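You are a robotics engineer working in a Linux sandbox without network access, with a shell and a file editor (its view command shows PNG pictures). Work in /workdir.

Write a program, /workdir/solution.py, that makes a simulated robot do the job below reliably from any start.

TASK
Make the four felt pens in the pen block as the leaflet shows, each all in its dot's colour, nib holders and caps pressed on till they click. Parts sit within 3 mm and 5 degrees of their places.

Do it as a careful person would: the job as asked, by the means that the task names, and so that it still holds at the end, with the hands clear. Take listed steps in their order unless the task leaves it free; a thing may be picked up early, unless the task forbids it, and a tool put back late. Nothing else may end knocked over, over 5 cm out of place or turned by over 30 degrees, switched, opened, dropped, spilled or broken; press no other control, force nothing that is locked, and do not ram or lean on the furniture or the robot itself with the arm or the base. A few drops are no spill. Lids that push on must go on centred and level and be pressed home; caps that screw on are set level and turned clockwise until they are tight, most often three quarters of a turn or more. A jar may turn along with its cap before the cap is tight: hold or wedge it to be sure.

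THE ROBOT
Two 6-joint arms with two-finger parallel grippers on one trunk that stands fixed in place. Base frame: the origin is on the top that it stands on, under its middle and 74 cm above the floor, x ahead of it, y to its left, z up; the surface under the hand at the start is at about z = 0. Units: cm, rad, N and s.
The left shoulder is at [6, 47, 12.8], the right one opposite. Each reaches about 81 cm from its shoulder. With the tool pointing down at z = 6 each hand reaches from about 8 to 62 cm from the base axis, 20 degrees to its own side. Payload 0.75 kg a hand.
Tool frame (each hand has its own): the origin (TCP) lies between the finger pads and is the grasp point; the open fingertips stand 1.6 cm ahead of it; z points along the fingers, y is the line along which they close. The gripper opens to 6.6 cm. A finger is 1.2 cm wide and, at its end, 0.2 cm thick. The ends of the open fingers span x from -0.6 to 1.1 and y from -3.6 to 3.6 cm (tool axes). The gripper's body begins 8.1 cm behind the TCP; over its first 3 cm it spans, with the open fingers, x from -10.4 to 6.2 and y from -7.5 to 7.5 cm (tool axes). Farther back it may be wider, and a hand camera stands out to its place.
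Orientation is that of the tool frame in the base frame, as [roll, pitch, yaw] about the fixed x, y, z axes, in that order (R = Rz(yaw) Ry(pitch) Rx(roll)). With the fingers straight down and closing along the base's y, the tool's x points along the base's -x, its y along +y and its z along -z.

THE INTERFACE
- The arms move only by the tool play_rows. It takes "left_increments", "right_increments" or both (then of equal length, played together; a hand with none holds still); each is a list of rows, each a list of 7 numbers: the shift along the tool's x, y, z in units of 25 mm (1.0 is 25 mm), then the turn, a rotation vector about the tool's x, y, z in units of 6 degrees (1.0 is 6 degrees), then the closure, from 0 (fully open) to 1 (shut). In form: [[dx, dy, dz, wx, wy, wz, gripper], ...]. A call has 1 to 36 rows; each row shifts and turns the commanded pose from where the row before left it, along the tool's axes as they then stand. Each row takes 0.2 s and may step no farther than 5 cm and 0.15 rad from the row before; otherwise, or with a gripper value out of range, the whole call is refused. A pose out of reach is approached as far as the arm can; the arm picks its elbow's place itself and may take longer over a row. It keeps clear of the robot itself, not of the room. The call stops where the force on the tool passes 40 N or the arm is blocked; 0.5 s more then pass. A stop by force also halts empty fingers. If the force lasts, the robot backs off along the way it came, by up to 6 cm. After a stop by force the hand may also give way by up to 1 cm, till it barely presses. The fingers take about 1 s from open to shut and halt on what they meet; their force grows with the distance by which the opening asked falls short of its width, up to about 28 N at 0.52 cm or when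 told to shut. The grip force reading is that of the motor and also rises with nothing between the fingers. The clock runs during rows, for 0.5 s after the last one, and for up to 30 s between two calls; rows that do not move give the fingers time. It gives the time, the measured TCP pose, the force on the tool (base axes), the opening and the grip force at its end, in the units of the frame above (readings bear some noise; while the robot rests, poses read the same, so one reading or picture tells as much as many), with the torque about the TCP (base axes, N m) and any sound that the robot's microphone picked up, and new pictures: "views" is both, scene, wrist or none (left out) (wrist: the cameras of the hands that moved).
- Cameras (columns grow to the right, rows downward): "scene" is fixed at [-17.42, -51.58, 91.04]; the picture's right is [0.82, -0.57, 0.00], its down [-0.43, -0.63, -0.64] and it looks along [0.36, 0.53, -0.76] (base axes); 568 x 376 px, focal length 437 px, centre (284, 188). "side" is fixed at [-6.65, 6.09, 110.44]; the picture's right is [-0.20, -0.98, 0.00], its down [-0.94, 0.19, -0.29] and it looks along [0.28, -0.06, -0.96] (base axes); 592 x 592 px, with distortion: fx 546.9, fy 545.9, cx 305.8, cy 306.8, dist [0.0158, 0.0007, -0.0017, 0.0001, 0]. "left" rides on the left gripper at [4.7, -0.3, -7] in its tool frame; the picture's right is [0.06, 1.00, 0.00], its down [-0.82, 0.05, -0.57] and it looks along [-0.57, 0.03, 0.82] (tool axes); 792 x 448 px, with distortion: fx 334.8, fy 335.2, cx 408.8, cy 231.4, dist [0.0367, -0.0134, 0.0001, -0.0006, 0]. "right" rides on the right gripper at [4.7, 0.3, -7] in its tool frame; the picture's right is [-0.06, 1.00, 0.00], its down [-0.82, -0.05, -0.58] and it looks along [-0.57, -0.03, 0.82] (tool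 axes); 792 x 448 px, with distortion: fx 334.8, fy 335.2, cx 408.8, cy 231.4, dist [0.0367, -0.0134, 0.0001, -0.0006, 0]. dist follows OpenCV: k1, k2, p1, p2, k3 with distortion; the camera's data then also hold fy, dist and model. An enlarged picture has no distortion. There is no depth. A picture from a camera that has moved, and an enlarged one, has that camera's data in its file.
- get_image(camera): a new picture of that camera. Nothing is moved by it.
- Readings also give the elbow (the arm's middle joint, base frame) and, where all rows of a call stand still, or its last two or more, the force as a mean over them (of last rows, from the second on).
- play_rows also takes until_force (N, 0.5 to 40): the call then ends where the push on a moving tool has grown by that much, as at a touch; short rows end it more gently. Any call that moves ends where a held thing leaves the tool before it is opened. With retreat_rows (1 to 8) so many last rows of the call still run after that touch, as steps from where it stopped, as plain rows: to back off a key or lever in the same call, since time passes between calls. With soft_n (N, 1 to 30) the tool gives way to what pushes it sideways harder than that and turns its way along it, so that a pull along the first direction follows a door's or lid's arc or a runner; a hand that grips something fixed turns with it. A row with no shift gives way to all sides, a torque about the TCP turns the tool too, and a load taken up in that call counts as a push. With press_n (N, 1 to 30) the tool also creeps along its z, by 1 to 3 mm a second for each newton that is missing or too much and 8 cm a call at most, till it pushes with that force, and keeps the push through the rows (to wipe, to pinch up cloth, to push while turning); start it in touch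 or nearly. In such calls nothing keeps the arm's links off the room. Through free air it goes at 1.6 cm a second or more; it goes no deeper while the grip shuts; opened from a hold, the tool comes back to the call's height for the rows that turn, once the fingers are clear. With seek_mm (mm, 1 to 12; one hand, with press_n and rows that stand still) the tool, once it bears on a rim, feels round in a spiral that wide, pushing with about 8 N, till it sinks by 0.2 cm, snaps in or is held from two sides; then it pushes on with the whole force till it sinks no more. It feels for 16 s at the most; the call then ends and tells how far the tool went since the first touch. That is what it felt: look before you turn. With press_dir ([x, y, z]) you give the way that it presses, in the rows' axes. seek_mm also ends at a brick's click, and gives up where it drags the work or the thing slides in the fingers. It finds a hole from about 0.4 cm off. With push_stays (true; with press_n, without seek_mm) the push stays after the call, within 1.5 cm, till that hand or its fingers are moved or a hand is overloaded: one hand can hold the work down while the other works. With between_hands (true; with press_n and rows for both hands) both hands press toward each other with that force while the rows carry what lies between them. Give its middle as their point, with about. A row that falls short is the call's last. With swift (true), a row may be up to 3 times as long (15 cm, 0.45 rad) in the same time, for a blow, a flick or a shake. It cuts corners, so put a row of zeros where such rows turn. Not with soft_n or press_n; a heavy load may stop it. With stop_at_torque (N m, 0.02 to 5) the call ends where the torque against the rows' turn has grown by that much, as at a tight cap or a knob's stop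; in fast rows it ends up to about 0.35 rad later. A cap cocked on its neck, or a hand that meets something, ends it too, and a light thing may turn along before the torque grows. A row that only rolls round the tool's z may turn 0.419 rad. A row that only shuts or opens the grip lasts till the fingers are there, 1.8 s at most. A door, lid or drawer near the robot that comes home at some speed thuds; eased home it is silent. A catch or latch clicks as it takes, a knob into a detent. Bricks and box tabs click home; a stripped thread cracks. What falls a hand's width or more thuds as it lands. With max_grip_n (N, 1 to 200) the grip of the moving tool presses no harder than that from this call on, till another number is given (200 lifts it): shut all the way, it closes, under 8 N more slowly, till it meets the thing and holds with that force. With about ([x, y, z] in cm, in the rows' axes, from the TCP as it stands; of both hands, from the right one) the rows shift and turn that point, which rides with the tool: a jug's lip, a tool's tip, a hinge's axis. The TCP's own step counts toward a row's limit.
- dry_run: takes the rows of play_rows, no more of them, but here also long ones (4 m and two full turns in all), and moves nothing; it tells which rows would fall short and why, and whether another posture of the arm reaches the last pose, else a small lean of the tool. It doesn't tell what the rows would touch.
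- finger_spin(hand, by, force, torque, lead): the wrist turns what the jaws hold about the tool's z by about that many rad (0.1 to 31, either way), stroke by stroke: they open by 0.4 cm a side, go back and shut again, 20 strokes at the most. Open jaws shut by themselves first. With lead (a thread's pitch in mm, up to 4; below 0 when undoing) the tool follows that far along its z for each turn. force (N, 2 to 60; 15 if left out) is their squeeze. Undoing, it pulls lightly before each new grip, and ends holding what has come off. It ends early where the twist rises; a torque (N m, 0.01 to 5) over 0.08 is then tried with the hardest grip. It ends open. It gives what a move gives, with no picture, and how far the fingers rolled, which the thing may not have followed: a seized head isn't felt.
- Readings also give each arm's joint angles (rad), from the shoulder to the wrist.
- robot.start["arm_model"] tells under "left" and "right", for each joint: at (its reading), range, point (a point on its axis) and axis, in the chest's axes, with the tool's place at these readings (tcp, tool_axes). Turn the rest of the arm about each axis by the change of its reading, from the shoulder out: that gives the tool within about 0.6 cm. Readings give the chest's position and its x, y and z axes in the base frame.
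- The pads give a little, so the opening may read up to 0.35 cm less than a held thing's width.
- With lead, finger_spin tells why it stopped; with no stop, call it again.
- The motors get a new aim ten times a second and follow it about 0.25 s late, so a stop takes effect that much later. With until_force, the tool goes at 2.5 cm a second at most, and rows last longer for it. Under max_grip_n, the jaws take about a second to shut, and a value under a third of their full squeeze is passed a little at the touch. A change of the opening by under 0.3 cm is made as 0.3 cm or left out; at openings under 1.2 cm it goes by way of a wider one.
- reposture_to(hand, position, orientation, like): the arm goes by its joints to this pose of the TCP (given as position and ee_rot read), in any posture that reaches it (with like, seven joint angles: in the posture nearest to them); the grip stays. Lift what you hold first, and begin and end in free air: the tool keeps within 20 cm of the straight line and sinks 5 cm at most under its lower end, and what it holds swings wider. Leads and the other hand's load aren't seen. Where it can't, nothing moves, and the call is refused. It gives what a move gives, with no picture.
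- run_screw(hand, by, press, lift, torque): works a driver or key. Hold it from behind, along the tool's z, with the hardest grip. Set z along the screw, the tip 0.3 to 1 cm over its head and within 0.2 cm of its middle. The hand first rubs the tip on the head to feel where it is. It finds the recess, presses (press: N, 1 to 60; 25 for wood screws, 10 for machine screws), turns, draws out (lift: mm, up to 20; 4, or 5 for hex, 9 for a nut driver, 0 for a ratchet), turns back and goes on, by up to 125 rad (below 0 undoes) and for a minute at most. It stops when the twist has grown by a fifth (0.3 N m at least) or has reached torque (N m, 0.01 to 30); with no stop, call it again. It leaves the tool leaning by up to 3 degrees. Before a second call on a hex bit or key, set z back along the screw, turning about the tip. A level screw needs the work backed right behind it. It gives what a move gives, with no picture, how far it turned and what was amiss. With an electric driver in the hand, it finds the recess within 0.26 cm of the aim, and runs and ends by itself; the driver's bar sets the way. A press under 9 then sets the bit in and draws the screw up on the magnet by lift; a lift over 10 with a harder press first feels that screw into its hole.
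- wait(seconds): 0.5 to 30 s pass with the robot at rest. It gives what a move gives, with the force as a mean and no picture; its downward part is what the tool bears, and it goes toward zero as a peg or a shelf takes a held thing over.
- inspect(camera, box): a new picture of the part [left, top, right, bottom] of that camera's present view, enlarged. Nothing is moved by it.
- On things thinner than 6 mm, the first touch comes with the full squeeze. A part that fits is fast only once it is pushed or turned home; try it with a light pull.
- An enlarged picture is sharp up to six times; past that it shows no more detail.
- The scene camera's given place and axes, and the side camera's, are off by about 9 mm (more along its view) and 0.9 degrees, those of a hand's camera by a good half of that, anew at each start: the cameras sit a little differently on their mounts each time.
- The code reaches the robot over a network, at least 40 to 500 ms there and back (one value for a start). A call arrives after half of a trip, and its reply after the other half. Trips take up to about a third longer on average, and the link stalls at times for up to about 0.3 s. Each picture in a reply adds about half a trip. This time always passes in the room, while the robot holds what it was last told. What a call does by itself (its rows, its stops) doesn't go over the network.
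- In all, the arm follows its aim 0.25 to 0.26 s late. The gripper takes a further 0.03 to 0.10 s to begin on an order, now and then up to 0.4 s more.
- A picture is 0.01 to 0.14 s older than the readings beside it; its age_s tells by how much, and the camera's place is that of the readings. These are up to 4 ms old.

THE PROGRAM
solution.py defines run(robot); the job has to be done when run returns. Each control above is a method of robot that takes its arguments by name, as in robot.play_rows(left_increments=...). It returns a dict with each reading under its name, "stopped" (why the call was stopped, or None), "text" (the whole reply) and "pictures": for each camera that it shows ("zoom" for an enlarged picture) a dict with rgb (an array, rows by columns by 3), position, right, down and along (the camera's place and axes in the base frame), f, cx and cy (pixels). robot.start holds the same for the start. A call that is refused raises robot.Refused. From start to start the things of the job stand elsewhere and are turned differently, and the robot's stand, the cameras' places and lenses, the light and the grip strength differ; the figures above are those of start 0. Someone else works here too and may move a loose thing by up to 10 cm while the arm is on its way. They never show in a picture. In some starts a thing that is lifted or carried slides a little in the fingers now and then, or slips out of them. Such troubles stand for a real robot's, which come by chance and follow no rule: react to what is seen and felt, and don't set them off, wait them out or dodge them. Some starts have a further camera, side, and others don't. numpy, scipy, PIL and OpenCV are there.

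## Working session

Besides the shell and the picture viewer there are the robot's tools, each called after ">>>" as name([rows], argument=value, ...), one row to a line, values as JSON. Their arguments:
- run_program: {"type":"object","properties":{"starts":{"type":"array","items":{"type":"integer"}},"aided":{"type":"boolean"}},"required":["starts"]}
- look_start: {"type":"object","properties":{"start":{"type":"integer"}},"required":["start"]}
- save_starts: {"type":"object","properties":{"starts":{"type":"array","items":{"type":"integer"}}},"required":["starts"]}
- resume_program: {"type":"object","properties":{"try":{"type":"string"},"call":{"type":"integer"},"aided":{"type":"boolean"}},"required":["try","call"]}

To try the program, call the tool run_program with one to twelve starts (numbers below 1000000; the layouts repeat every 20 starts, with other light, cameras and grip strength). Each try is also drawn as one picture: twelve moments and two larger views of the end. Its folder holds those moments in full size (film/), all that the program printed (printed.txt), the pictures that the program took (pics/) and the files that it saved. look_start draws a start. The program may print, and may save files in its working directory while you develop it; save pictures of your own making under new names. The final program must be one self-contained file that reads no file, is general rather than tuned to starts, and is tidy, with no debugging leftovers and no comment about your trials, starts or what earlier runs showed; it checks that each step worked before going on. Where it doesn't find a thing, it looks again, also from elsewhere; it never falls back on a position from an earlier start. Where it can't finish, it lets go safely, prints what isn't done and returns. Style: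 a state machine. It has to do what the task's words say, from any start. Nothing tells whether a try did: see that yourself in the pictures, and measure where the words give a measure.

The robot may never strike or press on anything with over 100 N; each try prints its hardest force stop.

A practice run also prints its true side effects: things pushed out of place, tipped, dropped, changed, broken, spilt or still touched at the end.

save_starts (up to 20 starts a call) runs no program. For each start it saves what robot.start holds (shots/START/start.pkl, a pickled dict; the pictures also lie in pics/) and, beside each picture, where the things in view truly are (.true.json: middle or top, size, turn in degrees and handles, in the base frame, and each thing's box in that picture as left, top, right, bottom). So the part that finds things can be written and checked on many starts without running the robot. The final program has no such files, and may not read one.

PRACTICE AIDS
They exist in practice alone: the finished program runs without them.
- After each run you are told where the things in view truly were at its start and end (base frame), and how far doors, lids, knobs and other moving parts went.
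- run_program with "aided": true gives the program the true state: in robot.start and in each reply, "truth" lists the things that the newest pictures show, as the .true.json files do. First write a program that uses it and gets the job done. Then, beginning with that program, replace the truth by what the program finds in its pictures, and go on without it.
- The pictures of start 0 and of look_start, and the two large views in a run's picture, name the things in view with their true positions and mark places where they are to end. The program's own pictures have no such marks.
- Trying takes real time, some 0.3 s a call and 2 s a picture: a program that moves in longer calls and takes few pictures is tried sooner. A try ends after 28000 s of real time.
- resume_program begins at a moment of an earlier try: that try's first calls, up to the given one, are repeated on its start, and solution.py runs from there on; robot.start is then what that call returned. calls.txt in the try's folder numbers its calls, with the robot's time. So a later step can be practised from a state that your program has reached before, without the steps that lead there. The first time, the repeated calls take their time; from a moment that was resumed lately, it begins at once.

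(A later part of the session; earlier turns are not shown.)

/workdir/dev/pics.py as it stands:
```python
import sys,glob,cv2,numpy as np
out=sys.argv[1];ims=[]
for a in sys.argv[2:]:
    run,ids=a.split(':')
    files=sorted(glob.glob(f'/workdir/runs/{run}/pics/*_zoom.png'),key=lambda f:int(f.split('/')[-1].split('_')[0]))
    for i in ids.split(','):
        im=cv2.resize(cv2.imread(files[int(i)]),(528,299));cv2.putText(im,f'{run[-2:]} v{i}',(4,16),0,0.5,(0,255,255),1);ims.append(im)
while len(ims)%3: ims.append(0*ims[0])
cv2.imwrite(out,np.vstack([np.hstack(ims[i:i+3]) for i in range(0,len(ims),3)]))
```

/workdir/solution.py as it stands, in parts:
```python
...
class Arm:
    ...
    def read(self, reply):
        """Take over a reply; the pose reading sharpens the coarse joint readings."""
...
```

View /tmp/c.png

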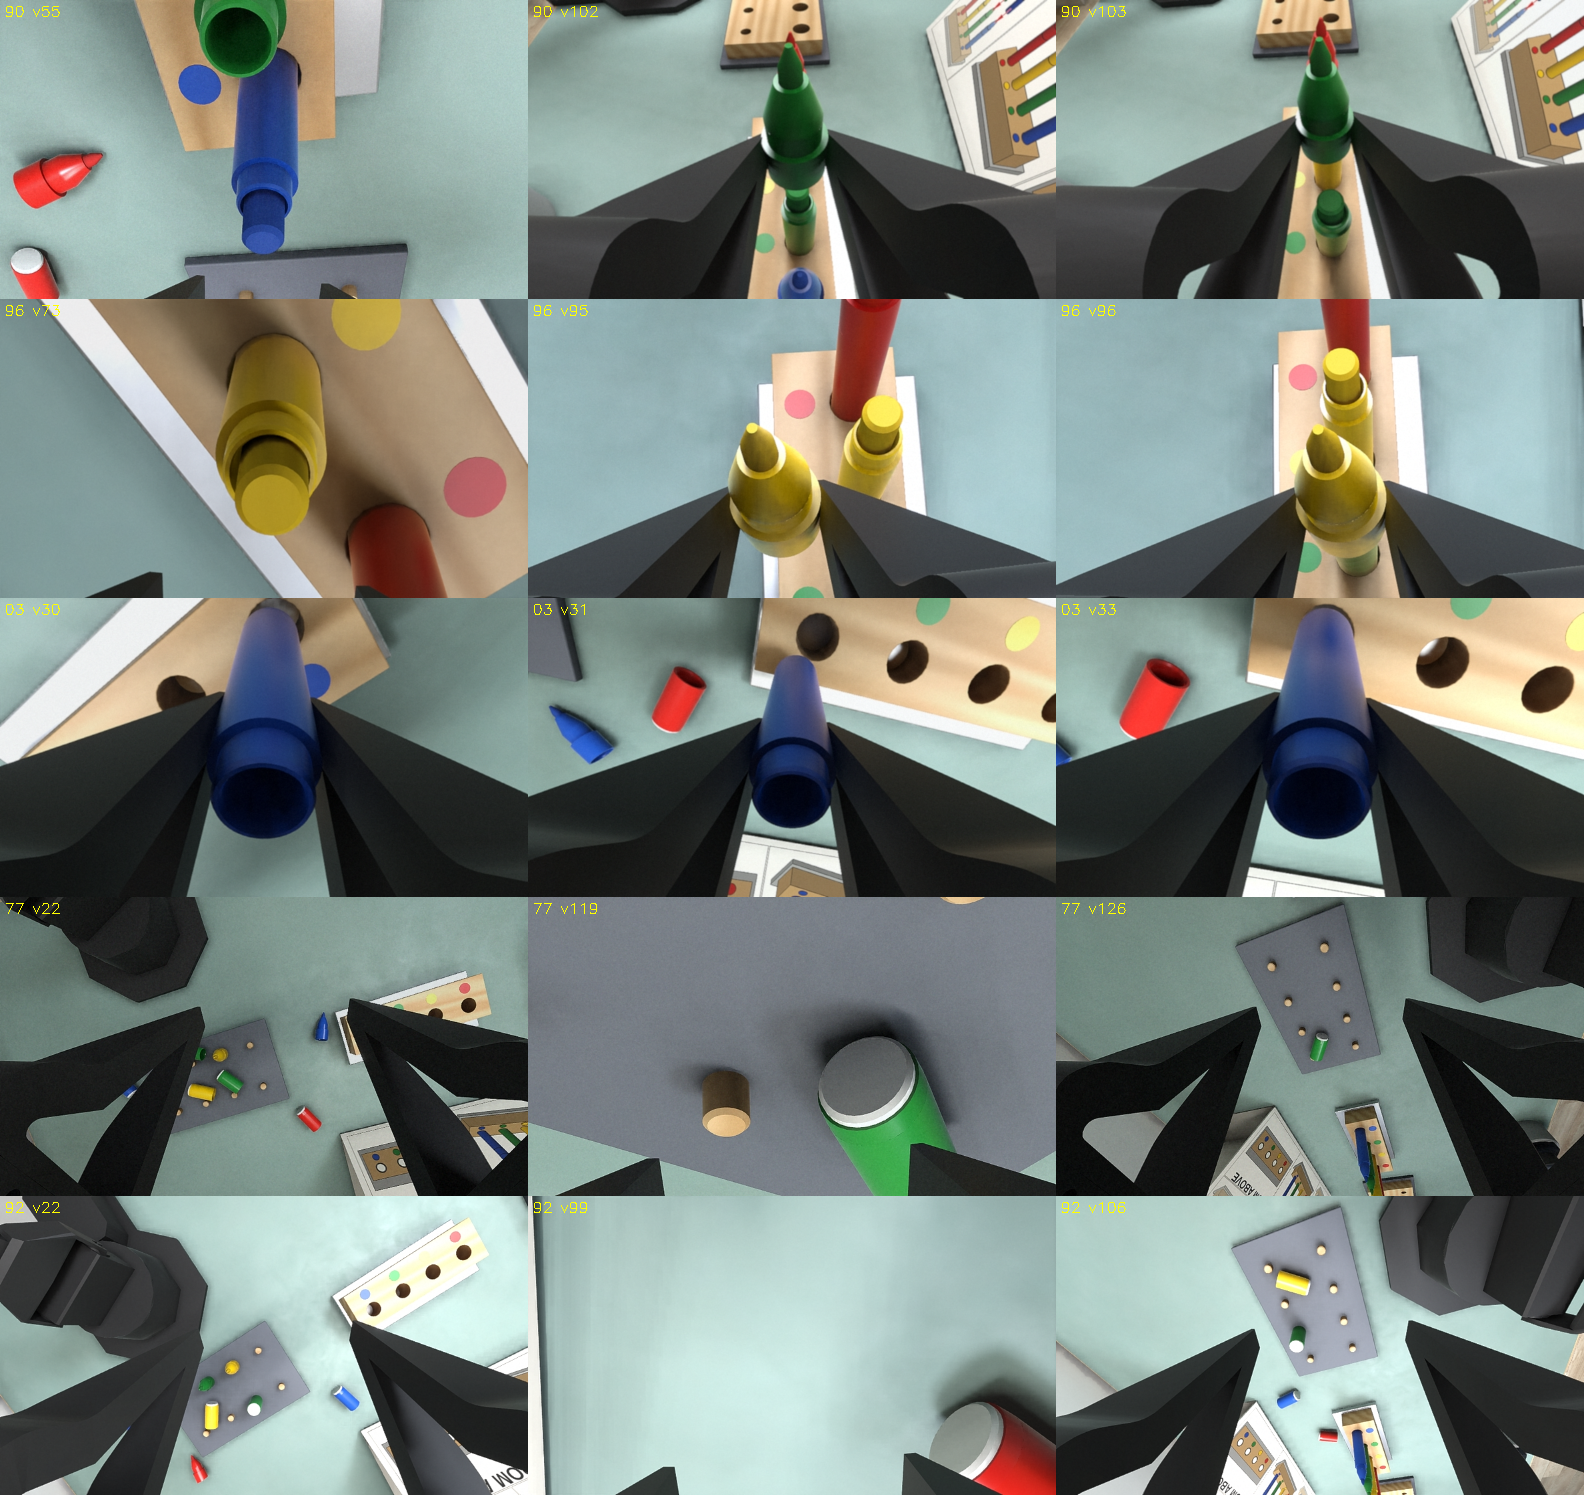

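```bash
cd /workdir; python3 dev/pics.py /tmp/c.png 028_start90:96,97,99,26,27,32,33,38,39,44,45,50,56,62,68
```

```text
(no output)
```

View /tmp/c.png

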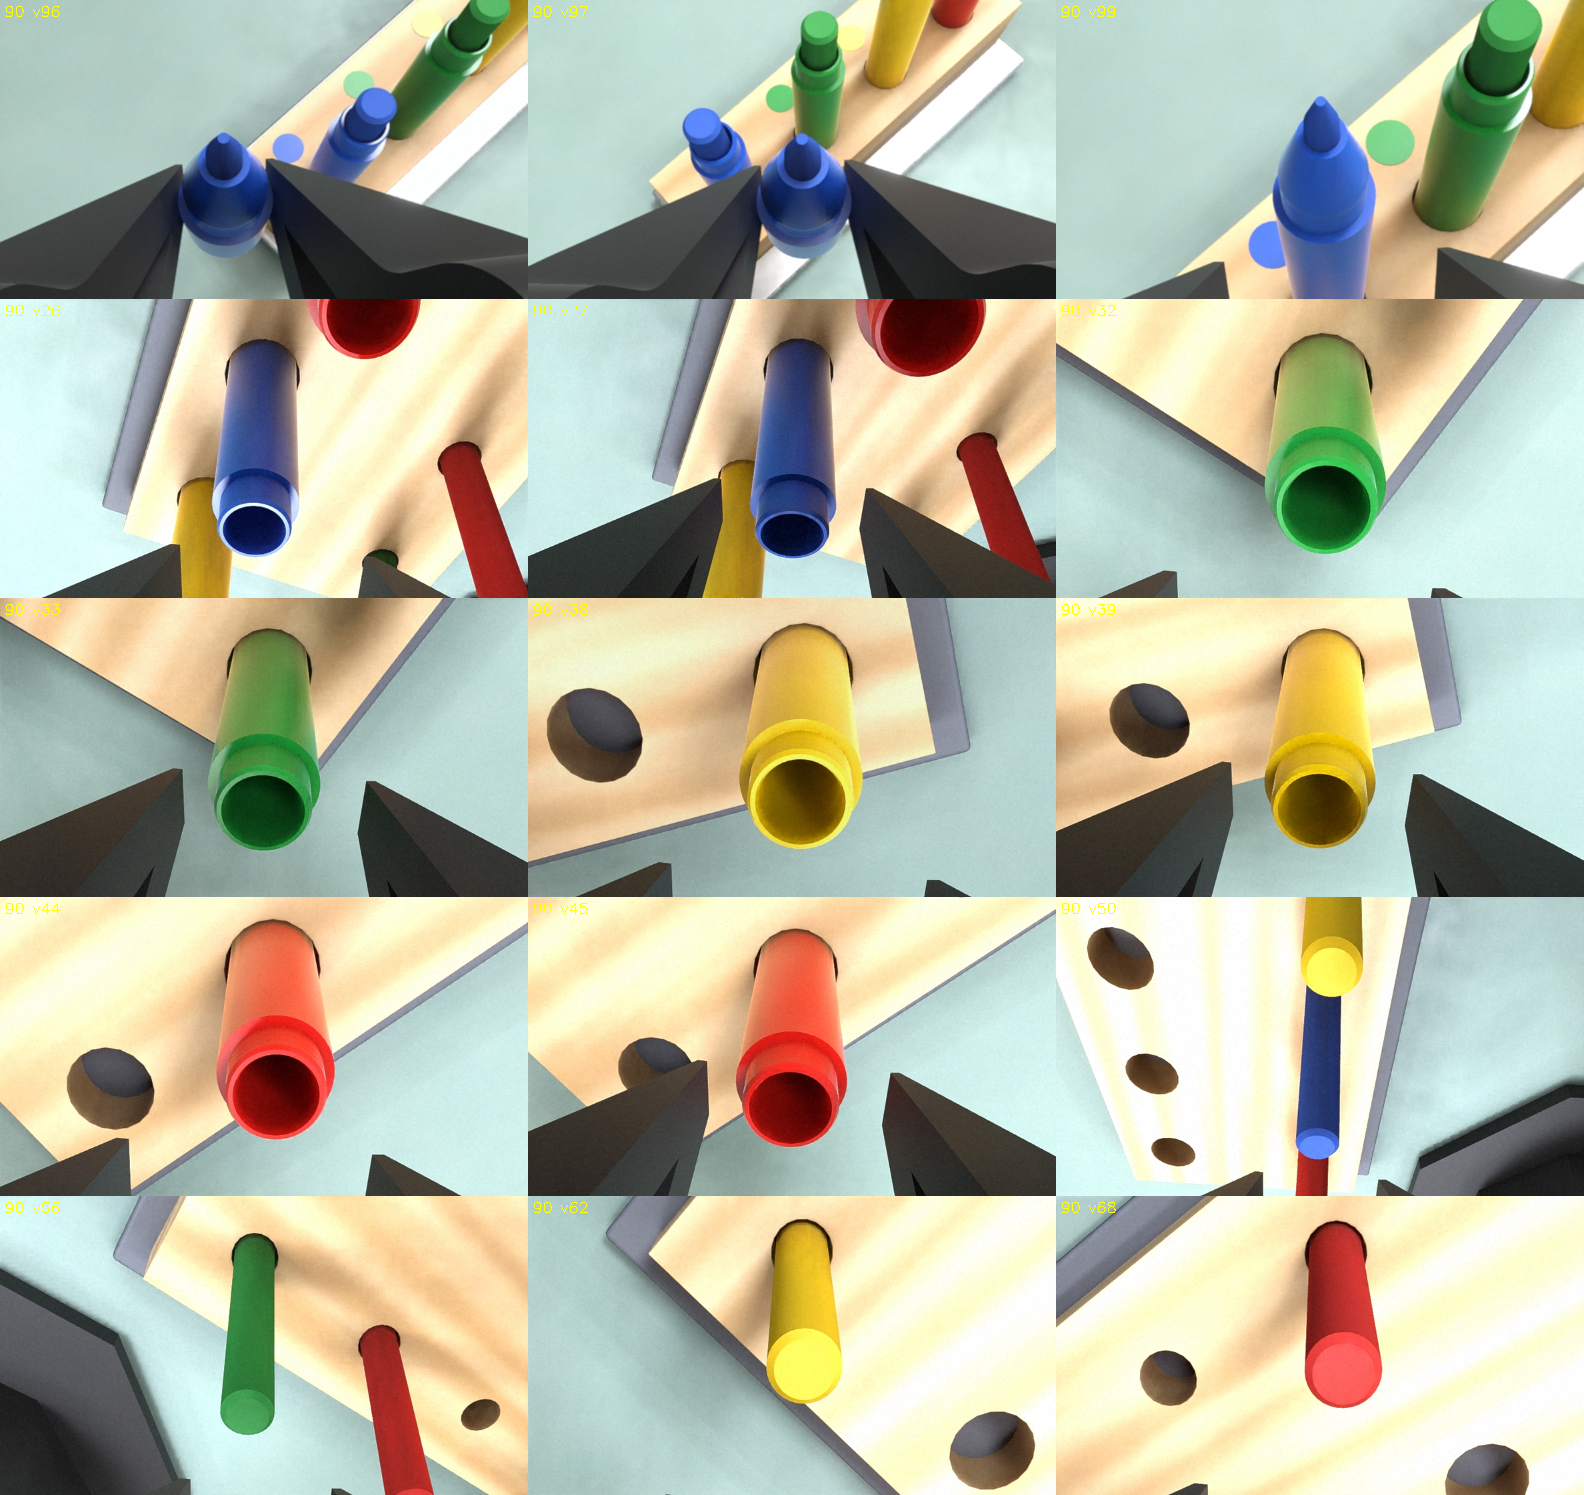

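```bash
cd /workdir; md5sum solution.py runs/027_start60/solution.py runs/028_start999991/solution.py; python3 -c "import ast;ast.parse(open('solution.py').read());print('parses')"; grep -nE "truth|open\(|pickle|imwrite|note\(|TODO|debug" solution.py; grep -n "print(" solution.py; cat runs/02[78]_*/printed.txt | sort | uniq -c
```

```text
4e330af846c5b1e02c9a59c8e900671f  solution.py
4e330af846c5b1e02c9a59c8e900671f  runs/027_start60/solution.py
4e330af846c5b1e02c9a59c8e900671f  runs/028_start999991/solution.py
parses
2084:        print(f"Setback: {trouble}.")
2134:        print("Not done: " + ", ".join(undone) if undone else "All four pens are made.")
     24 All four pens are made.
      1 Setback: the blue barrel sticks on its way in.
      2 Setback: the green cap is not where it was.
      2 Setback: the red cap is not where it was.
```

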